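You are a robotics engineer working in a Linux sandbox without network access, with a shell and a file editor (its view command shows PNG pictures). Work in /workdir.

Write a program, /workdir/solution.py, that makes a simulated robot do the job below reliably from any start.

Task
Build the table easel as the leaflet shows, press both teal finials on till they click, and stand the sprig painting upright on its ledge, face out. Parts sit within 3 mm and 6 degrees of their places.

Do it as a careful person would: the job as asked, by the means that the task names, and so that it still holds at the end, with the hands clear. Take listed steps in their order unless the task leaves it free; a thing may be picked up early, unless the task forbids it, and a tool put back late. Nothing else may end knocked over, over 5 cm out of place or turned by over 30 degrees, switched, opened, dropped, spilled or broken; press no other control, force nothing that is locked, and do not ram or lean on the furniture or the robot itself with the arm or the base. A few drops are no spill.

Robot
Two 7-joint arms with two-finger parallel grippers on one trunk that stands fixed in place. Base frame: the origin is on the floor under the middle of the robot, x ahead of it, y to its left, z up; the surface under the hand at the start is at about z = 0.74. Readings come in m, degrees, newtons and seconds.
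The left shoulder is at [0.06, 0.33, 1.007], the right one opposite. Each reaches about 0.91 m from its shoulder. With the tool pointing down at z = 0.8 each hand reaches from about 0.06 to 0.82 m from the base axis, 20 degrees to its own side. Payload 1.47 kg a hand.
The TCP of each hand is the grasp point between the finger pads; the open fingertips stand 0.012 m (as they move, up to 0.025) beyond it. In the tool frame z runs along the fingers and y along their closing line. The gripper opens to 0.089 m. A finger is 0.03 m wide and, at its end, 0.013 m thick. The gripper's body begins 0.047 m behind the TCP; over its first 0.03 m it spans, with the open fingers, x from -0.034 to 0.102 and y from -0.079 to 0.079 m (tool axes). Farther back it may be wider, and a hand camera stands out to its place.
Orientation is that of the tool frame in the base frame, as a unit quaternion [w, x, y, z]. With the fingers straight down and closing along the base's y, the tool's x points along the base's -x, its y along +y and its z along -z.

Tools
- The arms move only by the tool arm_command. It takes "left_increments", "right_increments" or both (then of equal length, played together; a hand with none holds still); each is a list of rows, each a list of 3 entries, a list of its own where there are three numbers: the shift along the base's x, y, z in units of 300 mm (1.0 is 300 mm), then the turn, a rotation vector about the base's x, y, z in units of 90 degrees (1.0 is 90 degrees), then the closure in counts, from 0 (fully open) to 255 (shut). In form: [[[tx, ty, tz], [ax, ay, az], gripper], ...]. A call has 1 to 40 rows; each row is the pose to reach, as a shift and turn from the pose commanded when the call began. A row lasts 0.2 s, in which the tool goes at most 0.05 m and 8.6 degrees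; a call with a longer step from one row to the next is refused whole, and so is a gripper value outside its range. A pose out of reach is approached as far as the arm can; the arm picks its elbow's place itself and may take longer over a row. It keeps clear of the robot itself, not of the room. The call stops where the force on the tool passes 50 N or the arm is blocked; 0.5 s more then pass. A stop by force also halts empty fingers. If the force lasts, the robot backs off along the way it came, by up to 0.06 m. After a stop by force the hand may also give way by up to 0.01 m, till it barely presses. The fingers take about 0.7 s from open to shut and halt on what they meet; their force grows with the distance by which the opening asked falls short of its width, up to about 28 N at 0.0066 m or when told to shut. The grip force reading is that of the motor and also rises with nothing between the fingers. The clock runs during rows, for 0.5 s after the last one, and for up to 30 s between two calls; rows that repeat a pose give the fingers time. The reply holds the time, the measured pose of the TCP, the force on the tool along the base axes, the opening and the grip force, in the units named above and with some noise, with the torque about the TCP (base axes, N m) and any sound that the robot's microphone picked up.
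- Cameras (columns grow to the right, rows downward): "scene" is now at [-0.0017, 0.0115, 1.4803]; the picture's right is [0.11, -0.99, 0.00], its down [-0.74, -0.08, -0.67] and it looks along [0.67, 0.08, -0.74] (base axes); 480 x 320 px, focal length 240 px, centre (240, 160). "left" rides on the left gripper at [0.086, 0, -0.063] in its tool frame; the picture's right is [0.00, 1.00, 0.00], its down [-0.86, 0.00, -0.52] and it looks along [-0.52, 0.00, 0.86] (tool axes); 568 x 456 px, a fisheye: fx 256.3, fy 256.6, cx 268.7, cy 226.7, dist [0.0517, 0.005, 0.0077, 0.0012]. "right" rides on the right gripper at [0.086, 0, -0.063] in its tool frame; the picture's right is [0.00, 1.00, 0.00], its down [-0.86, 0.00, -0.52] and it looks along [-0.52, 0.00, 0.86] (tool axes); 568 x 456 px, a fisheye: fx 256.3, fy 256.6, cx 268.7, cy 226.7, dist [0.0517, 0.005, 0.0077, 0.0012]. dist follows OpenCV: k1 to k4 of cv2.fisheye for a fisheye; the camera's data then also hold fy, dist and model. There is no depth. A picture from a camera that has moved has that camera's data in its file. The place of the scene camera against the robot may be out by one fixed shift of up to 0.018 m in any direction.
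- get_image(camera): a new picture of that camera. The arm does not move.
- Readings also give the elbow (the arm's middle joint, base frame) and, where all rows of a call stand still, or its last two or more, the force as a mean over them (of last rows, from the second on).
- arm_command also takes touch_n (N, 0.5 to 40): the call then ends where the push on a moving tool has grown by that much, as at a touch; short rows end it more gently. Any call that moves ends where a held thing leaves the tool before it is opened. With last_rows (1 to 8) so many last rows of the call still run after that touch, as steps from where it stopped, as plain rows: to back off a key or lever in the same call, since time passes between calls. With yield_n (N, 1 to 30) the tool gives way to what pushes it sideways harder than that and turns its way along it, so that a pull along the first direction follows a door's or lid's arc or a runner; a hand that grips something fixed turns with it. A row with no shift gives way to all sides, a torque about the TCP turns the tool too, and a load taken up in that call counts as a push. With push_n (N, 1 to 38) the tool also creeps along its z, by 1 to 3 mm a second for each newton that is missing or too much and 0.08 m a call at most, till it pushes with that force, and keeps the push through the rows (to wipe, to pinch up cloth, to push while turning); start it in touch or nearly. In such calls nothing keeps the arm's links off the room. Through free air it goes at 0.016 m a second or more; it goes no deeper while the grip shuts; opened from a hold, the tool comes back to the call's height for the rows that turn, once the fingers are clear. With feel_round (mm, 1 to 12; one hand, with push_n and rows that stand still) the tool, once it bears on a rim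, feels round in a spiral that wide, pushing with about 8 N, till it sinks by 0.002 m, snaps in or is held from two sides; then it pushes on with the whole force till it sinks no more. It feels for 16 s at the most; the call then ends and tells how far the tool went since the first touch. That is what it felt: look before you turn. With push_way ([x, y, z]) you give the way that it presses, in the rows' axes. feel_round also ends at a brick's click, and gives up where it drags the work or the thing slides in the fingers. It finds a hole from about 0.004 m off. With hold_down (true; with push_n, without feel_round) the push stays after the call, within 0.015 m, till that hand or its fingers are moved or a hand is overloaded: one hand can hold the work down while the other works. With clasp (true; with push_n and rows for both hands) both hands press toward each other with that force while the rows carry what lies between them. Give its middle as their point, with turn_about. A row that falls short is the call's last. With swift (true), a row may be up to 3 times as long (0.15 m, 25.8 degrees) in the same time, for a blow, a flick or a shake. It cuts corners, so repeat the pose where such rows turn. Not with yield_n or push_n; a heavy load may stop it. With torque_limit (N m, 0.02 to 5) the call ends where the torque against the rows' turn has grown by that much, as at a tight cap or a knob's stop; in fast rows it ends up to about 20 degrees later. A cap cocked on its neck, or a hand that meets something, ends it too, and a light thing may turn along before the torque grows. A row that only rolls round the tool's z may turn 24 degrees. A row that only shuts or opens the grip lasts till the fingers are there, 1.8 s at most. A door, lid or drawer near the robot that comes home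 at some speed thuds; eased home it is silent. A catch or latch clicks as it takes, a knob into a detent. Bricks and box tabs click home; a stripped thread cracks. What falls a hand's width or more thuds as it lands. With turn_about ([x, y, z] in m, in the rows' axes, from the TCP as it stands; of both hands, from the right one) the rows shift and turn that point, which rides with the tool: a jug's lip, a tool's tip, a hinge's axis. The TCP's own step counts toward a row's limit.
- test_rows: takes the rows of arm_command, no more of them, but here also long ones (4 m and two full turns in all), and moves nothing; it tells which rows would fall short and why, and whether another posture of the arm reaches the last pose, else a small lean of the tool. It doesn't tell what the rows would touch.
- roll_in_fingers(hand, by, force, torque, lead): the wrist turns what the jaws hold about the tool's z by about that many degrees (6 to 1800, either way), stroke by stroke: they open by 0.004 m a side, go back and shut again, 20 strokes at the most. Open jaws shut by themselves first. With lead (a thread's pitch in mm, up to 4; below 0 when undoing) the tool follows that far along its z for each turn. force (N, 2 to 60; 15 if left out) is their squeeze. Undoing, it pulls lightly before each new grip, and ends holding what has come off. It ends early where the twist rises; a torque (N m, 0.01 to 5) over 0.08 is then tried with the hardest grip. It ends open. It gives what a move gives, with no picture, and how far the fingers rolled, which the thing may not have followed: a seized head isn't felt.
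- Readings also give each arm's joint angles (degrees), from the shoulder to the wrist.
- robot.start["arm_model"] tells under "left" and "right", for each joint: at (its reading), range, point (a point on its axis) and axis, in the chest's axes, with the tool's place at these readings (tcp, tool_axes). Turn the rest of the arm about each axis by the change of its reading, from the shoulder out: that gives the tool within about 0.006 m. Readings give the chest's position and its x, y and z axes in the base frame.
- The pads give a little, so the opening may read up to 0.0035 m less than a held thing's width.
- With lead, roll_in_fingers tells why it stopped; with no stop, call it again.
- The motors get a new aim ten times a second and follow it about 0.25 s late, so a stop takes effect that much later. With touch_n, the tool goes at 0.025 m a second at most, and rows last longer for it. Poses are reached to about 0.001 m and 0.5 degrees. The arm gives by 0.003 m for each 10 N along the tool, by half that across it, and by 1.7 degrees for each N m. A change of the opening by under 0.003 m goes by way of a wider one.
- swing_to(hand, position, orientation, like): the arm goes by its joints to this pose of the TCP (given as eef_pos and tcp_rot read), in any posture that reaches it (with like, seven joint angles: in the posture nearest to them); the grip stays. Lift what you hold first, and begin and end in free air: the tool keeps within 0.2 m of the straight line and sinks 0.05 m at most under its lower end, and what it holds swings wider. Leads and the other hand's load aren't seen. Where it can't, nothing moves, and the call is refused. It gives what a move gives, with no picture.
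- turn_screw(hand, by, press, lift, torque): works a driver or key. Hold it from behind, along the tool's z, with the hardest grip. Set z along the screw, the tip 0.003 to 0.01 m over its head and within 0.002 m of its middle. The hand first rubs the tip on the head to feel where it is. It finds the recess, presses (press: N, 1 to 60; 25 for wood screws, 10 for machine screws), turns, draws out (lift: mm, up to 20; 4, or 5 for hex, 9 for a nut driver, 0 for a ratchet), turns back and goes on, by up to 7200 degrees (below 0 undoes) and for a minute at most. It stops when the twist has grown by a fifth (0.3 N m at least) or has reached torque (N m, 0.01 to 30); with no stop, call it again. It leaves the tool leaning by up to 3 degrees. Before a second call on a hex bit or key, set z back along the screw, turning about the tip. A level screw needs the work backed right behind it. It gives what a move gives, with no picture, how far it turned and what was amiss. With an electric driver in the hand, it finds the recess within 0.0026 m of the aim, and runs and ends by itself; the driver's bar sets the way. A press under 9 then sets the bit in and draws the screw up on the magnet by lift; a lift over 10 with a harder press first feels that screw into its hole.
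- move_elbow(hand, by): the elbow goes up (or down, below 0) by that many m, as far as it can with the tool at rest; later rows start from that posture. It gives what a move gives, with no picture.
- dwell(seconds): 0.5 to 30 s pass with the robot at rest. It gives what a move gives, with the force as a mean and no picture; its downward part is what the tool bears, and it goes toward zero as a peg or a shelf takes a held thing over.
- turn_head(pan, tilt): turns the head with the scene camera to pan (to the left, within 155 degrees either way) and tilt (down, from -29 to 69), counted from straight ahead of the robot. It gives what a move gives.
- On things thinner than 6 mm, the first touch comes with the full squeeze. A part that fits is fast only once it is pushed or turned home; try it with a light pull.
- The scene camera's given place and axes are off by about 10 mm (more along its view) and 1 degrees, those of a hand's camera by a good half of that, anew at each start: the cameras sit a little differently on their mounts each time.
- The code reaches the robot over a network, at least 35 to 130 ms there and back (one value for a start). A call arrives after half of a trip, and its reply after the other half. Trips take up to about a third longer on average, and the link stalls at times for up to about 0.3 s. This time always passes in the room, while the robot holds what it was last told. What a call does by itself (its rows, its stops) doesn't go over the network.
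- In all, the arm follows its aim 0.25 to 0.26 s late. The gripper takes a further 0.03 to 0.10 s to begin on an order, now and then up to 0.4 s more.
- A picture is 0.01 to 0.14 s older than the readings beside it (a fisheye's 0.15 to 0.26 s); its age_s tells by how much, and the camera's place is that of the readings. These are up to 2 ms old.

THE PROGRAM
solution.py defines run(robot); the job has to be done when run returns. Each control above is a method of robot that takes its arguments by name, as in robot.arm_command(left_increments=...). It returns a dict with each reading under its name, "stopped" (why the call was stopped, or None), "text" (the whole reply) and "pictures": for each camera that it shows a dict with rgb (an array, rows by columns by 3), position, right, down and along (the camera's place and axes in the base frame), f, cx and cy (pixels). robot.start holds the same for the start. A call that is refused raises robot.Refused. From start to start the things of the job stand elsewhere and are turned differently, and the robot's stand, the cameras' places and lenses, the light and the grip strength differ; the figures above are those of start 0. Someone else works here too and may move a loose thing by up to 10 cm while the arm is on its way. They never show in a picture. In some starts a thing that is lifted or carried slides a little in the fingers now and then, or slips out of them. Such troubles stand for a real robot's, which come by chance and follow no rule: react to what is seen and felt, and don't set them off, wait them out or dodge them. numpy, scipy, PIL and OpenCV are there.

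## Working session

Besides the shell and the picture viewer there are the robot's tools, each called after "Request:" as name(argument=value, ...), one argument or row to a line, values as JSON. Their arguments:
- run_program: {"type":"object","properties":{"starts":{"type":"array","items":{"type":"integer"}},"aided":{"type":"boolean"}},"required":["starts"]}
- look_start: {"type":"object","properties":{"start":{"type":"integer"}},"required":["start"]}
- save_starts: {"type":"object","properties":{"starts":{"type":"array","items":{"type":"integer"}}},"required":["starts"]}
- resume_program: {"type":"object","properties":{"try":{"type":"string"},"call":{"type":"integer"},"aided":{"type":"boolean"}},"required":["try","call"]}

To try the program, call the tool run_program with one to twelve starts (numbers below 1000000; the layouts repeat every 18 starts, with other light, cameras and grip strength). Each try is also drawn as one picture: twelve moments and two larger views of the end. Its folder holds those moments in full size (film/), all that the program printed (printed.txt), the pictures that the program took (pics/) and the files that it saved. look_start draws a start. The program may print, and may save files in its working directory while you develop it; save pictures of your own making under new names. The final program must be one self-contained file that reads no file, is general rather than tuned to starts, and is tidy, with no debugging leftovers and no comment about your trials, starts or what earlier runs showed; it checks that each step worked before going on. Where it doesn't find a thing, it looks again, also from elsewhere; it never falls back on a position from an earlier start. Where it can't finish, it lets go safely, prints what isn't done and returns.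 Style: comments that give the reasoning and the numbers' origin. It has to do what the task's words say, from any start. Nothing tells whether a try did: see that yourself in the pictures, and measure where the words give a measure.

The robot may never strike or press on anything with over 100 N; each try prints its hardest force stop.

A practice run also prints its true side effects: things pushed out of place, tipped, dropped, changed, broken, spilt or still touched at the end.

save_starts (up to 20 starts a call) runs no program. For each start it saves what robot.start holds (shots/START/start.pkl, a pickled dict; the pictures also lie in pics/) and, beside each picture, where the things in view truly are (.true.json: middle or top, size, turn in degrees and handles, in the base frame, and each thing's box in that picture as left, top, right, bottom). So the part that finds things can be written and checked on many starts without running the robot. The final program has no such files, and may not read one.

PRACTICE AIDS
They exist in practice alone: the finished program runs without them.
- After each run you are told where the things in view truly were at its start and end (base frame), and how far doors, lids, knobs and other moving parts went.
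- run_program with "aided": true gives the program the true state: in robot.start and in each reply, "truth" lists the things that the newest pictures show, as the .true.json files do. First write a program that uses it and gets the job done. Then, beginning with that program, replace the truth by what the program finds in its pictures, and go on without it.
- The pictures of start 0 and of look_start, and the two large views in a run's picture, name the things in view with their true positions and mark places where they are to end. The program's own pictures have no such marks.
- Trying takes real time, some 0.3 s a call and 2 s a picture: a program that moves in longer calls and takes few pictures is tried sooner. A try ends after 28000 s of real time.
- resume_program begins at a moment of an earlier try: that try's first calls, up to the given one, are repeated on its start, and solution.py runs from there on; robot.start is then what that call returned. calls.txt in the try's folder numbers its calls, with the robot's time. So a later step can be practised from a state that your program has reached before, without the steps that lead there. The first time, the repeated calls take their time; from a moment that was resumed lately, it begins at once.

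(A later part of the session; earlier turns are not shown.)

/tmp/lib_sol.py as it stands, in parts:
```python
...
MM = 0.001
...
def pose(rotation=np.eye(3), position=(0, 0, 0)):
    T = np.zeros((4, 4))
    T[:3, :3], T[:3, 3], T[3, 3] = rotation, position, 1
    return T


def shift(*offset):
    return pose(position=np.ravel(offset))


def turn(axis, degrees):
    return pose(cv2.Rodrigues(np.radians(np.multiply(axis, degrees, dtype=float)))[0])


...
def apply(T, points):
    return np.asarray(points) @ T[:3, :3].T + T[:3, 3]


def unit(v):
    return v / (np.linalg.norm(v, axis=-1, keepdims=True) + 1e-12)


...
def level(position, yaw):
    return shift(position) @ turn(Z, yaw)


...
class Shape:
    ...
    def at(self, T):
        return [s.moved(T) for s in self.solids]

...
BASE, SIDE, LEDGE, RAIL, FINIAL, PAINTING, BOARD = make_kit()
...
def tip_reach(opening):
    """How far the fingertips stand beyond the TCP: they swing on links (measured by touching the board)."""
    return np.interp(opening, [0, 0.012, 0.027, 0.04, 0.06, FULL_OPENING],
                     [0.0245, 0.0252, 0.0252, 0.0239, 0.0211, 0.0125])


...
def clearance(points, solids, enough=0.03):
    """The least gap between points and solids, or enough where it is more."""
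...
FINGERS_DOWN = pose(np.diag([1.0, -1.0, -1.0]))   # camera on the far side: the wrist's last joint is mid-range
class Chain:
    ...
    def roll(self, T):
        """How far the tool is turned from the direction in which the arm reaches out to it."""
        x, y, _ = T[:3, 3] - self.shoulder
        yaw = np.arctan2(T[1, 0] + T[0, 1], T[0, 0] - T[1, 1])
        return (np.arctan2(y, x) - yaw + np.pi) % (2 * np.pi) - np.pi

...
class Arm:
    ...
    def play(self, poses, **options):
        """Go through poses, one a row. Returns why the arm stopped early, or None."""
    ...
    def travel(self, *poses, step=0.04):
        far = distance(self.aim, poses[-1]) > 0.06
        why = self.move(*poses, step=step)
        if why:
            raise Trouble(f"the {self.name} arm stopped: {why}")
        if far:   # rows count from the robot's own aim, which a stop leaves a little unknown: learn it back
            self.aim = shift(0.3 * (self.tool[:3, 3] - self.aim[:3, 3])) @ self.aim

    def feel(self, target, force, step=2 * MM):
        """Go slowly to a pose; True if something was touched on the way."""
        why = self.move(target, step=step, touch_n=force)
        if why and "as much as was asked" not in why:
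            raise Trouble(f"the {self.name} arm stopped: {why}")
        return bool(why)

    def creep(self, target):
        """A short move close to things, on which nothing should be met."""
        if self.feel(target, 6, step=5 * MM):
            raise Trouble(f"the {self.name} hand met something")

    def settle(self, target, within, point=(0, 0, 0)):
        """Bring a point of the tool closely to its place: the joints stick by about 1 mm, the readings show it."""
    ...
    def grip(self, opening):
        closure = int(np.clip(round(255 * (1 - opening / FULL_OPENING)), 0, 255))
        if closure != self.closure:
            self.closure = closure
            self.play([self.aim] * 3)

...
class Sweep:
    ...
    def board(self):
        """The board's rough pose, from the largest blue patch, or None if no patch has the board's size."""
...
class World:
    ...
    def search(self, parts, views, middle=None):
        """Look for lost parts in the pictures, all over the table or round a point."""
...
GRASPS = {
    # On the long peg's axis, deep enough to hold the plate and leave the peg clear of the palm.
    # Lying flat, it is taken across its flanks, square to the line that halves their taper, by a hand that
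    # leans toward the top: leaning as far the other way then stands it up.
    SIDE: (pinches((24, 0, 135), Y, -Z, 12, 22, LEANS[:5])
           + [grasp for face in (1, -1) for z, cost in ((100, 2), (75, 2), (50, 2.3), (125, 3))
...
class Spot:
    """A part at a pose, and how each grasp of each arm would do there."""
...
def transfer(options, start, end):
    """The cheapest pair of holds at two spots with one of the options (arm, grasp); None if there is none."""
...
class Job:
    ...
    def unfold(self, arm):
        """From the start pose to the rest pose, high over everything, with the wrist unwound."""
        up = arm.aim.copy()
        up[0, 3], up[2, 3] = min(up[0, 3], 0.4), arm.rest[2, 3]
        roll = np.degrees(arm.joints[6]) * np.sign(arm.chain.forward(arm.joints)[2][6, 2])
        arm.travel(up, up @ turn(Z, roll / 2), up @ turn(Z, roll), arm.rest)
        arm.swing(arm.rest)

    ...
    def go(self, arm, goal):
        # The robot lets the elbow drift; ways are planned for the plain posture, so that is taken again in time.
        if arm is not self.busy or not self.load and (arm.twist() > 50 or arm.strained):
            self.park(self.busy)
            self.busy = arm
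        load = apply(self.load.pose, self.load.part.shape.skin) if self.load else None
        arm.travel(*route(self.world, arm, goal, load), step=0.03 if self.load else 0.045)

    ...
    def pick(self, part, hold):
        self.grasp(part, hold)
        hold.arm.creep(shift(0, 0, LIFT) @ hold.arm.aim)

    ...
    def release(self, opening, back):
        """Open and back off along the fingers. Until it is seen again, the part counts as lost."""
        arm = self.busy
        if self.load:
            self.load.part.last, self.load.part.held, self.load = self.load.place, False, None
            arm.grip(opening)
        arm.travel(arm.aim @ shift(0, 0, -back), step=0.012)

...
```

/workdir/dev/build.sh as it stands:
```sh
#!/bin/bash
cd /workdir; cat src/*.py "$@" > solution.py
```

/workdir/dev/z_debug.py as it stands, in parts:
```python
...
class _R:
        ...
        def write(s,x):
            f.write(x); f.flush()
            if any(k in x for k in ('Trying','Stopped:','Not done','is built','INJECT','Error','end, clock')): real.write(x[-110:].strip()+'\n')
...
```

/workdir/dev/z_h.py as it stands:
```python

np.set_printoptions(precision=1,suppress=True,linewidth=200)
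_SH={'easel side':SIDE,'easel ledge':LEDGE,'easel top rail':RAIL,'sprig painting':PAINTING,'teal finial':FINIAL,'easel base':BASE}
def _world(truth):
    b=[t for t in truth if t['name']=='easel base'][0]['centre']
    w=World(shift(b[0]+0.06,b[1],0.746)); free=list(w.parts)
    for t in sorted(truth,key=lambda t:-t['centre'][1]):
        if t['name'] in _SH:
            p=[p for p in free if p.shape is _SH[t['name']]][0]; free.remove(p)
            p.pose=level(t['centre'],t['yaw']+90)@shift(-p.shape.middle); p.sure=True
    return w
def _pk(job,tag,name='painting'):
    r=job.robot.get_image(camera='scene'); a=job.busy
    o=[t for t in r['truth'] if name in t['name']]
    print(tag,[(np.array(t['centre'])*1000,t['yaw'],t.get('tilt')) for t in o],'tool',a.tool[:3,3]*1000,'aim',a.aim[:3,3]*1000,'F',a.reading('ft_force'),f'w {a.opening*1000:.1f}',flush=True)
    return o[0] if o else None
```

```bash
cd /workdir; grep -h "in hand" runs/0{19,2,3}*/log.txt | python3 -c "
import sys,re,collections
D=collections.defaultdict(list)
for l in sys.stdin:
    m=re.search(r'track (\w+) in hand s=(\S+) n=\d+ d=\[(.*?)\]',l); d=[float(x) for x in m.group(3).split()]
    if abs(d[2])>2.5 or abs(d[0])>2.5: D[m.group(1)].append(round(d[2]))
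for k,v in D.items(): print(k,sorted(v))
"; head -c 1500 shots/0/pics/*scene.true.json; ls runs/031_start35; ls runs/031_start35/pics | head -3
```

```text
painting [-5, 8, 10]
finial [-3]
side [1, 5, 5, 5, 5, 9, 12, 24, 28]
{"time_s": 0.0, "things": [{"name": "easel side", "centre": [0.582, 0.29, 0.841], "size": [0.012, 0.091, 0.182], "yaw": -90.0, "tilt": 0, "foot_top_z": [0.75, 0.932], "box": [173, 134, 186, 181]}, {"name": "easel side", "centre": [0.582, -0.09, 0.841], "size": [0.012, 0.091, 0.182], "yaw": -90.0, "tilt": 0, "foot_top_z": [0.75, 0.932], "box": [278, 141, 287, 189]}, {"name": "easel ledge", "centre": [0.713, 0.4, 0.756], "size": [0.15, 0.027, 0.021], "yaw": 65.0, "tilt": 0, "foot_top_z": [0.746, 0.767], "box": [150, 137, 175, 156]}, {"name": "easel top rail", "centre": [0.713, -0.035, 0.752], "size": [0.132, 0.024, 0.012], "yaw": 69.0, "tilt": 0, "foot_top_z": [0.746, 0.758], "box": [251, 147, 281, 163]}, {"name": "sprig painting", "centre": [0.717, -0.18, 0.801], "size": [0.102, 0.102, 0.012], "yaw": -90.0, "tilt": 90, "foot_top_z": [0.75, 0.852], "box": [289, 137, 319, 159]}, {"name": "teal finial", "centre": [0.758, 0.296, 0.757], "size": [0.023, 0.023, 0.023], "yaw": -90.0, "tilt": 0, "foot_top_z": [0.746, 0.769]}, {"name": "teal finial", "centre": [0.489, 0.062, 0.757], "size": [0.023, 0.023, 0.023], "yaw": -92.0, "tilt": 0, "foot_top_z": [0.746, 0.769], "box": [234, 193, 241, 201]}, {"name": "red t-shirt", "centre": [0.612, -0.65, 0.742], "corners": [[0.454, -0.85, 0.742], [0.755, -0.86, 0.743], [0.846, -0.557, 0.743], [0.386, -0.541, 0.743]], "top_z": 0.748, "box": [372, 142, 480, 246]}, {"name": "easel base", "centre": [0.582, 0.1, 0.755], "size": [0.16, 0.12, 0.018], "calls.txt
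dbg.pkl
film
film.png
log.txt
pics
printed.txt
solution.py
000_left.json
000_left.png
000_right.jsongrep: runs/019*/log.txt: No such file or directory
```

```bash
cd /workdir; cat > dev/z_x.py <<'EOF'
def run(robot):
    job=Job(robot); a=job.busy=job.arms[1]
    w=job.world=_world(robot.start['truth']); job.unfold(a); job.sight=lambda *a:None
    p=[p for p in w.parts if p.shape is PAINTING][0]; p.pose=w.board@p.home
    yaw=25 if w.base.pose[1,3]>0.12 else 0
    def lay(T):
        holds=transfer([(a,g) for g in GRASPS[PAINTING]],Spot(w,p,p.pose),Spot(w,p,T))
        job.pick(p,holds[0]); job.go(a,shift(0,0,0.02)@holds[1].tool); a.travel(holds[1].tool,step=0.005); job.release(0.07,0.05)
    lay(w.base.pose@shift(0.062 if not yaw else 0.09,-0.30,-0.016)@turn(Z,yaw)@turn(Y,-14))
    for n in range(2):
        a.travel(shift(0,0,0.95-a.aim[2,3])@a.aim)
        t=_pk(job,'lying'); c=np.array(t['centre']); F=level((c[0],c[1],0.746),t['yaw']+90)
        way=max((F[:3,:3]@turn(Z,k)[:3,0] for k in range(0,360,90)),key=lambda v:v[1])
        h=6*MM; L=0.102; th=0.012; wd=0.05
        T=level(np.r_[c[:2],0.746+h+tip_reach(wd)]-way*(0.051+0.015+0.008),np.degrees(np.arctan2(way[1],way[0])))@FINGERS_DOWN
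        T=min((T,T@turn(Z,180)),key=lambda T:abs(a.chain.roll(T)))
        a.grip(wd); job.go(a,shift(0,0,0.04)@T); a.creep(T); a.settle(T,0.6*MM); _pk(job,'beside')
        print(a.feel(shift(way*0.09)@a.aim,3,step=3*MM)); _pk(job,'at wall')
        rows=[a.aim]*5
        for g in np.radians(90*np.linspace(0,1,33)[1:]**1.3):
            rows.append(shift(-way*((th-h)*np.sin(g)+L*np.cos(g)-L)+Z*(L*np.sin(g)+h*np.cos(g)-h))@a.aim)
        rows+=rows[-1:]*2
        print(a.play(rows,push_n=3 if n==0 else 2,push_way=unit(way-Z).tolist())); print(job.readings['text'][:900]); _pk(job,'up')
        a.aim=a.tool; a.travel(shift(0,0,0.03)@a.aim,step=0.005); t=_pk(job,'off')
        if t['tilt']>80 and n==0:
            c=np.array(t['centre']); a.travel(shift(way*0.06)@a.aim); a.travel(shift(0,0,-0.045)@a.aim); a.travel(shift(-way*0.085)@a.aim,step=0.01)
EOF
dev/build.sh dev/z_h.py dev/z_x.py
```

```text
(no output)
```

Request:
run_program(
  starts=[33,37],
  aided=true,
)

```text
start 33: the program ran to its end; ended at 86 s after 44 calls; force stops 0; side effects: none; picture: runs/032_start33/film.png
truly, at the start (base frame, m): easel side middle [0.482, 0.34, 0.841], turned -90.0 degrees; easel side middle [0.482, -0.04, 0.841], turned -90.0 degrees; easel ledge middle [0.643, 0.441, 0.756], turned 118.0 degrees; easel top rail middle [0.598, 0.042, 0.752], turned 89.0 degrees; sprig painting middle [0.617, -0.13, 0.801], turned -90.0 degrees; teal finial middle [0.602, 0.32, 0.757], turned 96.0 degrees; teal finial middle [0.417, 0.026, 0.757], turned 68.0 degrees; easel base middle [0.482, 0.15, 0.755], turned -90.0 degrees; blue project board middle [0.542, 0.15, 0.754], turned -90.0 degrees; table easel leaflet middle [0.812, 0.15, 0.873], turned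 -90.0 degrees
truly, at the end (base frame, m): easel side middle [0.482, 0.34, 0.841], turned -90.0 degrees; easel side middle [0.481, -0.028, 0.841], turned -90.0 degrees; easel ledge middle [0.643, 0.441, 0.756], turned 118.0 degrees; easel top rail middle [0.598, 0.042, 0.752], turned 89.0 degrees; sprig painting middle [0.508, -0.156, 0.752], turned -65.0 degrees; teal finial middle [0.602, 0.32, 0.757], turned 96.0 degrees; teal finial middle [0.417, 0.026, 0.757], turned 68.0 degrees; easel base middle [0.482, 0.15, 0.755], turned -90.0 degrees; blue project board middle [0.542, 0.15, 0.754], turned -90.0 degrees; table easel leaflet middle [0.812, 0.15, 0.873], turned -90.0 degrees
 [-0.02, 0.04, -0.01]
left_width: 0.0887
left_grasp_force: 0.1
left_joint angles: [-35.3, -23.0, 25.4, 130.5, 10.3, 70.9, 164.9]
left_elbow: [0.0179, 0.2725, 1.293]
right_eef_pos: [0.4873, -0.114, 0.8363]
right_tcp_rot: [-0.001, 0.844, -0.536, -0.001]
right_ft_force: [0.0, 0.5, 0.5]
right_mean force: [-0.27, 0.13, -0.07]
right_wrist_torque: [-0.05, 0.0, -0.01]
right_width: 0.05
right_grasp_force: 0.0
right_joint angles: [-8.9, 15.2, 36.6, 124.8, -12.9, 43.6, 100.9]
right_elbow: [0.1821, -0.3172, 1.281]
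right joints allow a turn about the tool's z of: [80.0, -310.0]
chest position: [0.0001, 0.0001, 1.007]
chest axes: [[1.0, 0.0, 0.0], [0.0, 1.0, 0.0], [0.0, 0.0, 1.0]]
head pan, tilt: [12.9, 51.6]
up [(array([ 512., -167.,  752.]), -65.0, 180)] tool [ 487.3 -114.   836.3] aim [ 501.8 -146.8  871.2] F [0.  0.5 0.5] w 50.0
off [(array([ 512., -167.,  752.]), -65.0, 180)] tool [ 487.2 -114.4  867.1] aim [ 487.3 -114.   866.3] F [ 0.5 -0.2 -0.4] w 50.0
lying [(array([ 512., -167.,  752.]), -65.0, 180)] tool [ 497.6 -135.3  951.7] aim [ 497.7 -136.5  950.5] F [ 0.4 -0.4  0.1] w 50.0
beside [(array([ 512., -167.,  752.]), -65.0, 180)] tool [ 543.2 -233.7  773.7] aim [ 543.2 -232.3  775. ] F [0.2 0.5 0.2] w 50.0
True
at wall [(array([ 509., -158.,  752.]), -65.0, 180)] tool [ 537.3 -220.5  773.8] aim [ 537.6 -220.4  775. ] F [ 0.2 -0.1 -0.6] w 50.0
None
clock: 84.1
left_eef_pos: [0.4285, 0.3676, 1.0077]
left_tcp_rot: [0.0, 0.0, 1.0, 0.0]
left_ft_force: [0.4, -0.3, -0.7]
left_mean force: [0.01, 0.06, -0.1]
left_wrist_torque: [0.04, 0.0, 0.03]
left_width: 0.0887
left_grasp_force: 0.0
left_joint angles: [-35.3, -23.0, 25.4, 130.5, 10.3, 70.9, 164.9]
left_elbow: [0.0179, 0.2725, 1.293]
right_eef_pos: [0.4866, -0.112, 0.8454]
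right_tcp_rot: [0.0, 0.842, -0.539, -0.002]
right_ft_force: [0.0, 0.3, -0.2]
right_mean force: [-0.02, 0.25, 0.04]
right_wrist_torque: [-0.01, -0.02, 0.01]
right_width: 0.05
right_grasp_force: 0.0
right_joint angles: [-7.8, 13.9, 35.8, 124.3, -11.2, 45.0, 100.4]
right_elbow: [0.1767, -0.3164, 1.2823]
right joints allow a turn about the tool's z of: [80.0, -310.0]
chest position: [0.0001, 0.0001, 1.007]
chest axes: [[1.0, 0.0, 0.0], [0.0, 1.0, 0.0], [0.0, 0.0, 1.0]]
head pan, tilt: [12.9, 51.6]
up [(array([ 508., -156.,  752.]), -65.0, 180)] tool [ 486.6 -112.   845.4] aim [ 497.  -133.4  871. ] F [ 0.   0.3 -0.2] w 50.0
off [(array([ 508., -156.,  752.]), -65.0, 180)] tool [ 486.5 -112.7  876.6] aim [ 486.6 -112.   875.4] F [ 0.6 -0.1  0.1] w 50.0

start 37: the program ran to its end; ended at 77 s after 39 calls; force stops 0; side effects: none; picture: runs/032_start37/film.png
truly, at the start (base frame, m): easel side middle [0.531, 0.29, 0.841], turned -90.0 degrees; easel side middle [0.532, -0.09, 0.841], turned -90.0 degrees; easel ledge middle [0.68, 0.302, 0.756], turned 34.0 degrees; easel top rail middle [0.7, 0.168, 0.752], turned -94.0 degrees; sprig painting middle [0.667, -0.18, 0.801], turned -90.0 degrees; teal finial middle [0.471, 0.228, 0.757], turned 158.0 degrees; teal finial middle [0.724, -0.005, 0.757], turned -130.0 degrees; red t-shirt middle [0.562, -0.65, 0.742]; easel base middle [0.532, 0.1, 0.755], turned -90.0 degrees; blue project board middle [0.592, 0.1, 0.754], turned -90.0 degrees
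truly, at the end (base frame, m): easel side middle [0.532, 0.292, 0.841], turned -90.0 degrees; easel side middle [0.531, -0.088, 0.841], turned -90.0 degrees; easel ledge middle [0.68, 0.304, 0.756], turned 34.0 degrees; easel top rail middle [0.7, 0.17, 0.752], turned -94.0 degrees; sprig painting middle [0.534, -0.176, 0.752], turned -90.0 degrees; teal finial middle [0.471, 0.23, 0.757], turned 158.0 degrees; teal finial middle [0.724, -0.003, 0.757], turned -130.0 degrees; easel base middle [0.532, 0.102, 0.755], turned -90.0 degrees; blue project board middle [0.592, 0.102, 0.754], turned -90.0 degrees; table easel leaflet middle [0.862, 0.1, 0.873], turned -90.0 degrees
 -0.03, -0.01]
left_width: 0.0889
left_grasp_force: 0.0
left_joint angles: [71.3, -31.2, -55.3, 120.3, -25.6, 79.8, -154.8]
left_elbow: [0.0624, 0.4628, 1.2727]
right_eef_pos: [0.5354, -0.1426, 0.847]
right_tcp_rot: [0.002, 0.706, 0.708, -0.002]
right_ft_force: [0.6, 0.0, -0.1]
right_mean force: [0.41, -0.15, -0.07]
right_wrist_torque: [0.05, 0.0, -0.02]
right_width: 0.0503
right_grasp_force: 0.0
right_joint angles: [-11.0, 19.8, 34.7, 116.5, -15.4, 48.2, -57.7]
right_elbow: [0.2041, -0.3283, 1.2678]
right joints allow a turn about the tool's z of: [250.0, -140.0]
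chest position: [0.0, 0.0001, 1.0071]
chest axes: [[1.0, 0.0, 0.0], [0.0, 1.0, 0.0], [0.0, 0.0, 1.0]]
head pan, tilt: [5.6, 50.0]
up [(array([ 534., -184.,  752.]), -90.0, 180)] tool [ 535.4 -142.6  847. ] aim [ 534.9 -165.   870.4] F [ 0.6  0.  -0.1] w 50.3
off [(array([ 534., -184.,  752.]), -90.0, 180)] tool [ 535.5 -142.3  877. ] aim [ 535.4 -142.6  877. ] F [-0.7  0.1  1. ] w 50.3
lying [(array([ 534., -184.,  752.]), -90.0, 180)] tool [ 535.1 -168.9  951.7] aim [ 535.4 -167.8  950.5] F [ 0.1 -0.5  0. ] w 50.7
beside [(array([ 534., -184.,  752.]), -90.0, 180)] tool [ 533.6 -258.2  774.8] aim [ 534.  -258.   774.5] F [ 0.3 -0.2  0. ] w 50.7
True
at wall [(array([ 534., -179.,  752.]), -90.0, 180)] tool [ 534. -248.  775.] aim [ 534.  -248.1  774.5] F [ 0.3  0.1 -0.3] w 50.7
None
clock: 75.0
left_eef_pos: [0.4598, 0.3126, 1.0342]
left_tcp_rot: [0.0, -0.001, 1.0, 0.0]
left_ft_force: [0.8, 0.5, 0.4]
left_mean force: [0.18, 0.23, 0.0]
left_wrist_torque: [0.02, -0.01, -0.01]
left_width: 0.0889
left_grasp_force: 0.1
left_joint angles: [71.3, -31.2, -55.3, 120.3, -25.6, 79.7, -154.8]
left_elbow: [0.0605, 0.4637, 1.2728]
right_eef_pos: [0.5336, -0.1288, 0.8474]
right_tcp_rot: [-0.001, 0.706, 0.708, 0.001]
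right_ft_force: [0.2, 0.4, 0.0]
right_mean force: [-0.04, 0.07, 0.16]
right_wrist_torque: [0.02, 0.01, 0.03]
right_width: 0.0507
right_grasp_force: 0.0
right_joint angles: [-8.5, 20.1, 33.5, 115.9, -14.7, 48.1, -56.9]
right_elbow: [0.204, -0.3252, 1.2696]
right joints allow a turn about the tool's z of: [240.0, -140.0]
chest position: [0.0, 0.0001, 1.0071]
chest axes: [[1.0, 0.0, 0.0], [0.0, 1.0, 0.0], [0.0, 0.0, 1.0]]
head pan, tilt: [5.6, 50.0]
up [(array([ 534., -176.,  752.]), -90.0, 180)] tool [ 533.6 -128.8  847.4] aim [ 534.  -152.1  870.5] F [0.2 0.4 0. ] w 50.7
off [(array([ 534., -176.,  752.]), -90.0, 180)] tool [ 533.  -129.1  877.8] aim [ 533.6 -128.8  877.4] F [-0.1  0.1 -0.8] w 50.7
```

```bash
cd /workdir; for s in 33 37; do grep -v -E "^(left_|right_|chest|head|clock|right joints)" runs/032_start$s/printed.txt; grep "right_mean" runs/032_start$s/printed.txt; done; tail -30 runs/032_start37/calls.txt | cut -c1-200
```

```text
lying [(array([ 517., -176.,  752.]), -65.0, 180)] tool [ 537.  -167.3  949.7] aim [ 537.1 -166.3  950. ] F [ 0.  -0.1 -0.2] w 70.3
beside [(array([ 517., -176.,  752.]), -65.0, 180)] tool [ 548.5 -242.8  774.5] aim [ 546.5 -242.7  775.2] F [ 0.5  0.1 -1. ] w 50.0
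True
at wall [(array([ 514., -171.,  752.]), -65.0, 180)] tool [ 542.9 -233.6  774.9] aim [ 542.4 -233.8  775.2] F [ 0.2 -1.  -0.3] w 50.0
None
up [(array([ 512., -167.,  752.]), -65.0, 180)] tool [ 487.3 -114.   836.3] aim [ 501.8 -146.8  871.2] F [0.  0.5 0.5] w 50.0
off [(array([ 512., -167.,  752.]), -65.0, 180)] tool [ 487.2 -114.4  867.1] aim [ 487.3 -114.   866.3] F [ 0.5 -0.2 -0.4] w 50.0
lying [(array([ 512., -167.,  752.]), -65.0, 180)] tool [ 497.6 -135.3  951.7] aim [ 497.7 -136.5  950.5] F [ 0.4 -0.4  0.1] w 50.0
beside [(array([ 512., -167.,  752.]), -65.0, 180)] tool [ 543.2 -233.7  773.7] aim [ 543.2 -232.3  775. ] F [0.2 0.5 0.2] w 50.0
True
at wall [(array([ 509., -158.,  752.]), -65.0, 180)] tool [ 537.3 -220.5  773.8] aim [ 537.6 -220.4  775. ] F [ 0.2 -0.1 -0.6] w 50.0
None
up [(array([ 508., -156.,  752.]), -65.0, 180)] tool [ 486.6 -112.   845.4] aim [ 497.  -133.4  871. ] F [ 0.   0.3 -0.2] w 50.0
off [(array([ 508., -156.,  752.]), -65.0, 180)] tool [ 486.5 -112.7  876.6] aim [ 486.6 -112.   875.4] F [ 0.6 -0.1  0.1] w 50.0
right_mean force: [-0.27, 0.13, -0.07]
right_mean force: [-0.02, 0.25, 0.04]
lying [(array([ 535., -199.,  752.]), -90.0, 180)] tool [ 555.7 -199.4  950.7] aim [ 555.5 -200.   950. ] F [-0.8 -0.1  0.4] w 70.4
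beside [(array([ 535., -199.,  752.]), -90.0, 180)] tool [ 535.2 -273.2  774.9] aim [ 534.9 -273.4  774.4] F [-1.  -0.3 -0.6] w 50.3
True
at wall [(array([ 534., -192.,  752.]), -90.0, 180)] tool [ 536.  -261.   774.3] aim [ 534.9 -261.   774.4] F [-0.8 -0.4 -0.6] w 50.3
None
up [(array([ 534., -184.,  752.]), -90.0, 180)] tool [ 535.4 -142.6  847. ] aim [ 534.9 -165.   870.4] F [ 0.6  0.  -0.1] w 50.3
off [(array([ 534., -184.,  752.]), -90.0, 180)] tool [ 535.5 -142.3  877. ] aim [ 535.4 -142.6  877. ] F [-0.7  0.1  1. ] w 50.3
lying [(array([ 534., -184.,  752.]), -90.0, 180)] tool [ 535.1 -168.9  951.7] aim [ 535.4 -167.8  950.5] F [ 0.1 -0.5  0. ] w 50.7
beside [(array([ 534., -184.,  752.]), -90.0, 180)] tool [ 533.6 -258.2  774.8] aim [ 534.  -258.   774.5] F [ 0.3 -0.2  0. ] w 50.7
True
at wall [(array([ 534., -179.,  752.]), -90.0, 180)] tool [ 534. -248.  775.] aim [ 534.  -248.1  774.5] F [ 0.3  0.1 -0.3] w 50.7
None
up [(array([ 534., -176.,  752.]), -90.0, 180)] tool [ 533.6 -128.8  847.4] aim [ 534.  -152.1  870.5] F [0.2 0.4 0. ] w 50.7
off [(array([ 534., -176.,  752.]), -90.0, 180)] tool [ 533.  -129.1  877.8] aim [ 533.6 -128.8  877.4] F [-0.1  0.1 -0.8] w 50.7
right_mean force: [0.41, -0.15, -0.07]
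right_mean force: [-0.04, 0.07, 0.16]
10 24.3 s arm_command
11 25.9 s arm_command
12 27.6 s arm_command
13 28.8 s arm_command
14 28.9 s get_image
15 30.4 s arm_command
16 37.6 s arm_command
17 39.9 s arm_command
18 40.9 s arm_command
19 41.0 s get_image
20 42.7 s arm_command
21 42.8 s get_image
22 51.2 s arm_command
23 51.2 s get_image
24 53.4 s arm_command
25 53.4 s get_image
26 54.6 s arm_command
27 55.8 s arm_command
28 58.3 s arm_command
29 59.7 s arm_command
30 59.8 s get_image
31 62.5 s arm_command
32 64.9 s arm_command
33 64.9 s get_image
34 66.5 s arm_command
35 66.6 s get_image
36 75.0 s arm_command
37 75.0 s get_image
38 77.2 s arm_command
39 77.3 s get_image
```

View /workdir/runs/032_start33/film.png

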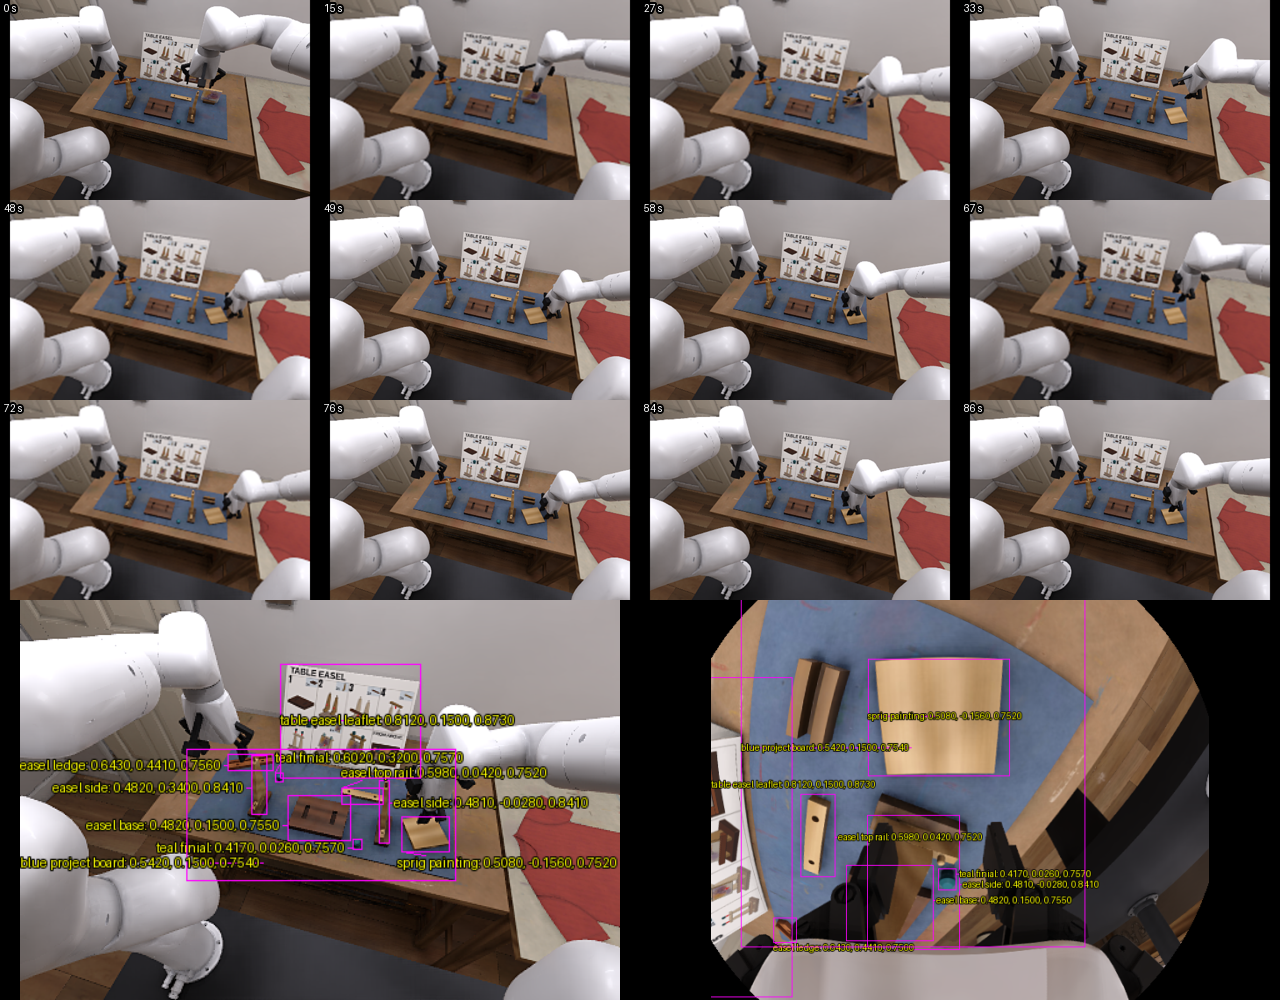

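```bash
cd /workdir; cat > dev/z_x.py <<'EOF'
def run(robot):
    job=Job(robot); a=job.busy=job.arms[1]
    w=job.world=_world(robot.start['truth']); job.unfold(a); job.sight=lambda *a:None
    p=[p for p in w.parts if p.shape is PAINTING][0]; p.pose=w.board@p.home
    yaw=25 if w.base.pose[1,3]>0.12 else 0
    def mean(tag): r=robot.dwell(seconds=3); print(tag,r.get('right_mean force'),r['right_ft_force'])
    def lay(T):
        holds=transfer([(a,g) for g in GRASPS[PAINTING]],Spot(w,p,p.pose),Spot(w,p,T))
        job.pick(p,holds[0]); mean('held'); job.go(a,shift(0,0,0.02)@holds[1].tool); a.travel(holds[1].tool,step=0.005); job.release(0.07,0.05); mean('free')
    lay(w.base.pose@shift(0.062 if not yaw else 0.09,-0.30,-0.016)@turn(Z,yaw)@turn(Y,-14))
    for n in range(2):
        a.travel(shift(0,0,0.95-a.aim[2,3])@a.aim)
        t=_pk(job,'lying'); c=np.array(t['centre']); F=level((c[0],c[1],0.746),t['yaw']+90)
        if abs(t['tilt']-90)<80: break
        way=max((F[:3,:3]@turn(Z,k)[:3,0] for k in range(0,360,90)),key=lambda v:v[0])
        if n==0:
            side=np.cross(Z,way); goal=apply(w.board,(0.058,-0.28,0)); print('off',(goal-c)@side)
        h=6*MM; L=0.102; th=0.012; wd=0.05
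        T=level(np.r_[c[:2],0.746+h+tip_reach(wd)]-way*(0.051+0.015+0.008),np.degrees(np.arctan2(way[1],way[0])))@FINGERS_DOWN
        T=min((T,T@turn(Z,180)),key=lambda T:abs(a.chain.roll(T)))
        a.grip(wd); job.go(a,shift(0,0,0.04)@T); a.creep(T); a.settle(T,0.6*MM); _pk(job,'beside')
        P=F@shift(0,0,0.006)@turn(Y,90)@shift(-PAINTING.middle); gap=next((d for d in np.arange(0,0.2,0.0005) if clearance(apply(P,PAINTING.skin)+way*d,BOARD.at(w.board))<0),0); print('gap',gap)
        goal=shift(way*(gap+0.008))@a.aim
        a.travel(shift(-way*0.004)@goal,step=0.004); _pk(job,'near'); 
        print(a.feel(shift(way*0.004)@goal,4,step=1*MM)); _pk(job,'at wall')
        rows=[a.aim]*5
        for g in np.radians(90*np.linspace(0,1,33)[1:]**1.3):
            rows.append(shift(-way*((th-h)*np.sin(g)+L*np.cos(g)-L)+Z*(L*np.sin(g)+h*np.cos(g)-h))@a.aim)
        rows+=rows[-1:]*2
        print(a.play(rows,push_n=4 if n==0 else 3,push_way=unit(way-Z).tolist())); print(job.readings['right_mean force']); _pk(job,'up')
        a.aim=a.tool; a.travel(shift(0,0,0.03)@a.aim,step=0.005); t=_pk(job,'off')
        if abs(t['tilt']-90)<10 and n==0:
            c=np.array(t['centre']); a.travel(shift(way*0.06)@a.aim); a.travel(shift(0,0,-0.045)@a.aim); a.travel(shift(-way*0.085)@a.aim,step=0.01)
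EOF
dev/build.sh dev/z_h.py dev/z_x.py
```

```text
(no output)
```

Request:
run_program(
  starts=[33,37],
  aided=true,
)

```text
start 33: the program ran to its end; ended at 86 s after 44 calls; force stops 0; side effects: none; picture: runs/033_start33/film.png
truly, at the start (base frame, m): easel side middle [0.482, 0.34, 0.841], turned -90.0 degrees; easel side middle [0.482, -0.04, 0.841], turned -90.0 degrees; easel ledge middle [0.643, 0.441, 0.756], turned 118.0 degrees; easel top rail middle [0.598, 0.042, 0.752], turned 89.0 degrees; sprig painting middle [0.617, -0.13, 0.801], turned -90.0 degrees; teal finial middle [0.602, 0.32, 0.757], turned 96.0 degrees; teal finial middle [0.417, 0.026, 0.757], turned 68.0 degrees; easel base middle [0.482, 0.15, 0.755], turned -90.0 degrees; blue project board middle [0.542, 0.15, 0.754], turned -90.0 degrees; table easel leaflet middle [0.812, 0.15, 0.873], turned -90.0 degrees
truly, at the end (base frame, m): easel side middle [0.485, 0.341, 0.841], turned -89.0 degrees; easel side middle [0.491, -0.039, 0.841], turned -89.0 degrees; easel ledge middle [0.645, 0.444, 0.756], turned 119.0 degrees; easel top rail middle [0.606, 0.045, 0.752], turned 90.0 degrees; sprig painting middle [0.541, -0.163, 0.752], turned -68.0 degrees; teal finial middle [0.425, 0.026, 0.757], turned 69.0 degrees; blue project board middle [0.549, 0.152, 0.754], turned -89.0 degrees; easel base middle [0.489, 0.151, 0.755], turned -89.0 degrees; table easel leaflet middle [0.812, 0.15, 0.873], turned -90.0 degrees
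held [0.03, 0.03, -0.57] [0.1, 0.0, -0.1]
free [0.07, -0.02, -0.19] [-0.4, 0.2, -0.8]
lying [(array([ 518., -175.,  752.]), -65.0, 180)] tool [ 537.2 -166.6  950.2] aim [ 537.1 -166.3  950. ] F [0.  0.2 0. ] w 69.7
off 0.00612915295391182
beside [(array([ 518., -175.,  752.]), -65.0, 180)] tool [ 451.2 -205.9  775.4] aim [ 451.  -205.2  774.8] F [-0.2 -0.4 -0.4] w 50.1
gap 0.029
near [(array([ 541., -164.,  752.]), -65.0, 180)] tool [ 480.8 -191.8  776.3] aim [ 481.  -191.2  774.8] F [-1.7 -0.4  0.9] w 50.3
True
at wall [(array([ 541., -164.,  752.]), -65.0, 180)] tool [ 480.8 -191.4  776.4] aim [ 481.8 -190.9  774.8] F [-1.   0.1  0.4] w 50.2
None
[0.56, 0.09, 0.21]
up [(array([ 534., -166.,  752.]), -67.0, 180)] tool [ 573.5 -147.2  865.9] aim [ 568.8 -150.3  870.8] F [-1.   0.5  0.4] w 50.2
off [(array([ 534., -166.,  752.]), -67.0, 180)] tool [ 572.9 -147.1  897. ] aim [ 573.5 -147.2  895.9] F [ 0.1 -0.3 -0.7] w 50.2
lying [(array([ 534., -166.,  752.]), -67.0, 180)] tool [ 572.8 -147.   951.3] aim [ 573.5 -147.2  950. ] F [-1.3 -0.5 -0.7] w 50.2
beside [(array([ 534., -166.,  752.]), -67.0, 180)] tool [ 466.2 -195.   773.3] aim [ 465.9 -194.9  774.5] F [ 0.8 -0.1 -0.4] w 50.2
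gap 0.0115
near [(array([ 541., -163.,  752.]), -67.0, 180)] tool [ 480.5 -187.5  774.6] aim [ 480.2 -188.9  774.5] F [-1.2  0.3 -0.6] w 50.2
True
at wall [(array([ 546., -161.,  752.]), -67.0, 180)] tool [ 485.1 -185.9  774.1] aim [ 485.4 -186.6  774.5] F [ 0.1 -0.1  0.3] w 50.2
None
[-0.16, 0.39, 0.01]
up [(array([ 541., -163.,  752.]), -68.0, 180)] tool [ 577.7 -147.2  865.7] aim [ 573.7 -149.1  870.5] F [-0.3 -0.3 -0.2] w 50.2
off [(array([ 541., -163.,  752.]), -68.0, 180)] tool [ 576.9 -148.1  895.6] aim [ 577.7 -147.2  895.7] F [-0.1  0.6  0. ] w 50.2

start 37: the program ran to its end; ended at 85 s after 44 calls; force stops 0; side effects: none; picture: runs/033_start37/film.png
truly, at the start (base frame, m): easel side middle [0.531, 0.29, 0.841], turned -90.0 degrees; easel side middle [0.532, -0.09, 0.841], turned -90.0 degrees; easel ledge middle [0.68, 0.302, 0.756], turned 34.0 degrees; easel top rail middle [0.7, 0.168, 0.752], turned -94.0 degrees; sprig painting middle [0.667, -0.18, 0.801], turned -90.0 degrees; teal finial middle [0.471, 0.228, 0.757], turned 158.0 degrees; teal finial middle [0.724, -0.005, 0.757], turned -130.0 degrees; red t-shirt middle [0.562, -0.65, 0.742]; easel base middle [0.532, 0.1, 0.755], turned -90.0 degrees; blue project board middle [0.592, 0.1, 0.754], turned -90.0 degrees
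truly, at the end (base frame, m): easel side middle [0.536, 0.289, 0.841], turned -89.0 degrees; easel side middle [0.542, -0.09, 0.841], turned -89.0 degrees; easel ledge middle [0.684, 0.304, 0.756], turned 35.0 degrees; easel top rail middle [0.706, 0.17, 0.752], turned -93.0 degrees; sprig painting middle [0.596, -0.201, 0.752], turned -89.0 degrees; teal finial middle [0.476, 0.226, 0.757], turned 159.0 degrees; teal finial middle [0.733, -0.003, 0.757], turned -130.0 degrees; blue project board middle [0.6, 0.1, 0.754], turned -89.0 degrees; easel base middle [0.539, 0.099, 0.755], turned -89.0 degrees; table easel leaflet middle [0.862, 0.1, 0.873], turned -90.0 degrees
held [-0.03, 0.04, -0.61] [-0.4, 0.8, -0.2]
free [-0.09, 0.06, -0.06] [0.0, -0.2, 0.0]
lying [(array([ 534., -201.,  752.]), -90.0, 180)] tool [ 556.1 -200.   950.5] aim [ 555.5 -200.   950. ] F [ 0.3 -0.5  0.6] w 70.6
off 0.02099999999999999
beside [(array([ 534., -201.,  752.]), -90.0, 180)] tool [ 459.7 -201.2  773.8] aim [ 460.  -201.   774.5] F [0.  0.2 0.4] w 50.5
gap 0.0655
near [(array([ 596., -201.,  752.]), -90.0, 180)] tool [ 530.4 -201.3  774.4] aim [ 529.8 -201.1  774.5] F [-0.4 -0.4  0. ] w 50.5
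True
at wall [(array([ 596., -201.,  752.]), -90.0, 180)] tool [ 530.4 -201.1  774.3] aim [ 530.7 -201.1  774.5] F [-0.7 -0.3  1.8] w 50.5
None
[0.05, 0.09, 0.09]
up [(array([ 588., -202.,  752.]), -89.0, 180)] tool [ 626.9 -200.7  870.2] aim [ 626.7 -201.1  870.5] F [ 0.2 -0.2  0.4] w 50.5
off [(array([ 588., -202.,  752.]), -89.0, 180)] tool [ 626.5 -200.1  900. ] aim [ 626.9 -200.7  900.2] F [-1.   0.5  0.3] w 50.5
lying [(array([ 588., -202.,  752.]), -89.0, 180)] tool [ 625.9 -201.2  948.7] aim [ 626.9 -200.7  950. ] F [-0.5 -0.8  0. ] w 50.5
beside [(array([ 588., -202.,  752.]), -89.0, 180)] tool [ 513.8 -202.9  775. ] aim [ 512.7 -203.3  774.8] F [ 0.8  0.7 -0.4] w 50.5
gap 0.011
near [(array([ 594., -201.,  752.]), -89.0, 180)] tool [ 528.1 -203.1  775.3] aim [ 527.7 -203.1  774.8] F [ 0.1 -0.3 -0.6] w 50.5
False
at wall [(array([ 601., -201.,  752.]), -89.0, 180)] tool [ 535.6 -203.3  774.7] aim [ 535.7 -202.9  774.8] F [0.5 0.  0.3] w 50.5
None
[0.24, -0.06, -0.1]
up [(array([ 596., -201.,  752.]), -89.0, 180)] tool [ 637.3 -201.8  865.1] aim [ 631.7 -201.3  870.8] F [ 0.1 -0.8 -0.8] w 50.5
off [(array([ 596., -201.,  752.]), -89.0, 180)] tool [ 638.5 -202.2  895.3] aim [ 637.3 -201.8  895.1] F [-0.4 -0.1  0.3] w 50.5
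```

```bash
cd /workdir; python3 - <<'EOF'
s=open('dev/z_x.py').read()
a=s.index("        print(a.feel(shift(way*0.004)"); b=s.index("        a.aim=a.tool; a.travel(shift(0,0,0.03)")
s=s[:a]+'''        def arc(g):
            g=np.radians(g); return -way*((th-h)*np.sin(g)+L*np.cos(g)-L)+Z*(L*np.sin(g)+h*np.cos(g)-h)
        if n==0:
            a.play([a.aim]*10,push_n=2,push_way=way.tolist(),hold_down=True); print(job.readings['right_mean force']); _pk(job,'pressed')
            for g0,g1 in ((0,12),(12,30),(30,60),(60,80),(80,90),(90,96)):
                g=np.radians((g0+g1)/2)
                rows=[shift(arc(x)-arc(g0))@a.aim for x in np.linspace(g0,g1,12)]; rows+=rows[-1:]*3
                print(a.play(rows,push_n=2,push_way=(way*np.cos(g)-Z*np.sin(g)).tolist(),hold_down=True),job.readings['right_mean force']); _pk(job,f'at {g1}')
        else:
            rows=[a.aim]*8+[shift(arc(g))@a.aim for g in 96*np.linspace(0,1,31)[1:]**1.3]; rows+=rows[-1:]*2
            print(a.play(rows,push_n=1.5,push_way=unit(way-0.6*Z).tolist())); print(job.readings['right_mean force']); _pk(job,'up')
'''+s[b:]
s=s.replace("a.travel(shift(-way*0.004)@goal,step=0.004)","a.travel(shift(-way*0.002)@goal,step=0.004)").replace("job.pick(p,holds[0]); mean('held');","job.pick(p,holds[0]);").replace("; mean('free')","")
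open('dev/z_x.py','w').write(s)
EOF
dev/build.sh dev/z_h.py dev/z_x.py
```

```text
(no output)
```

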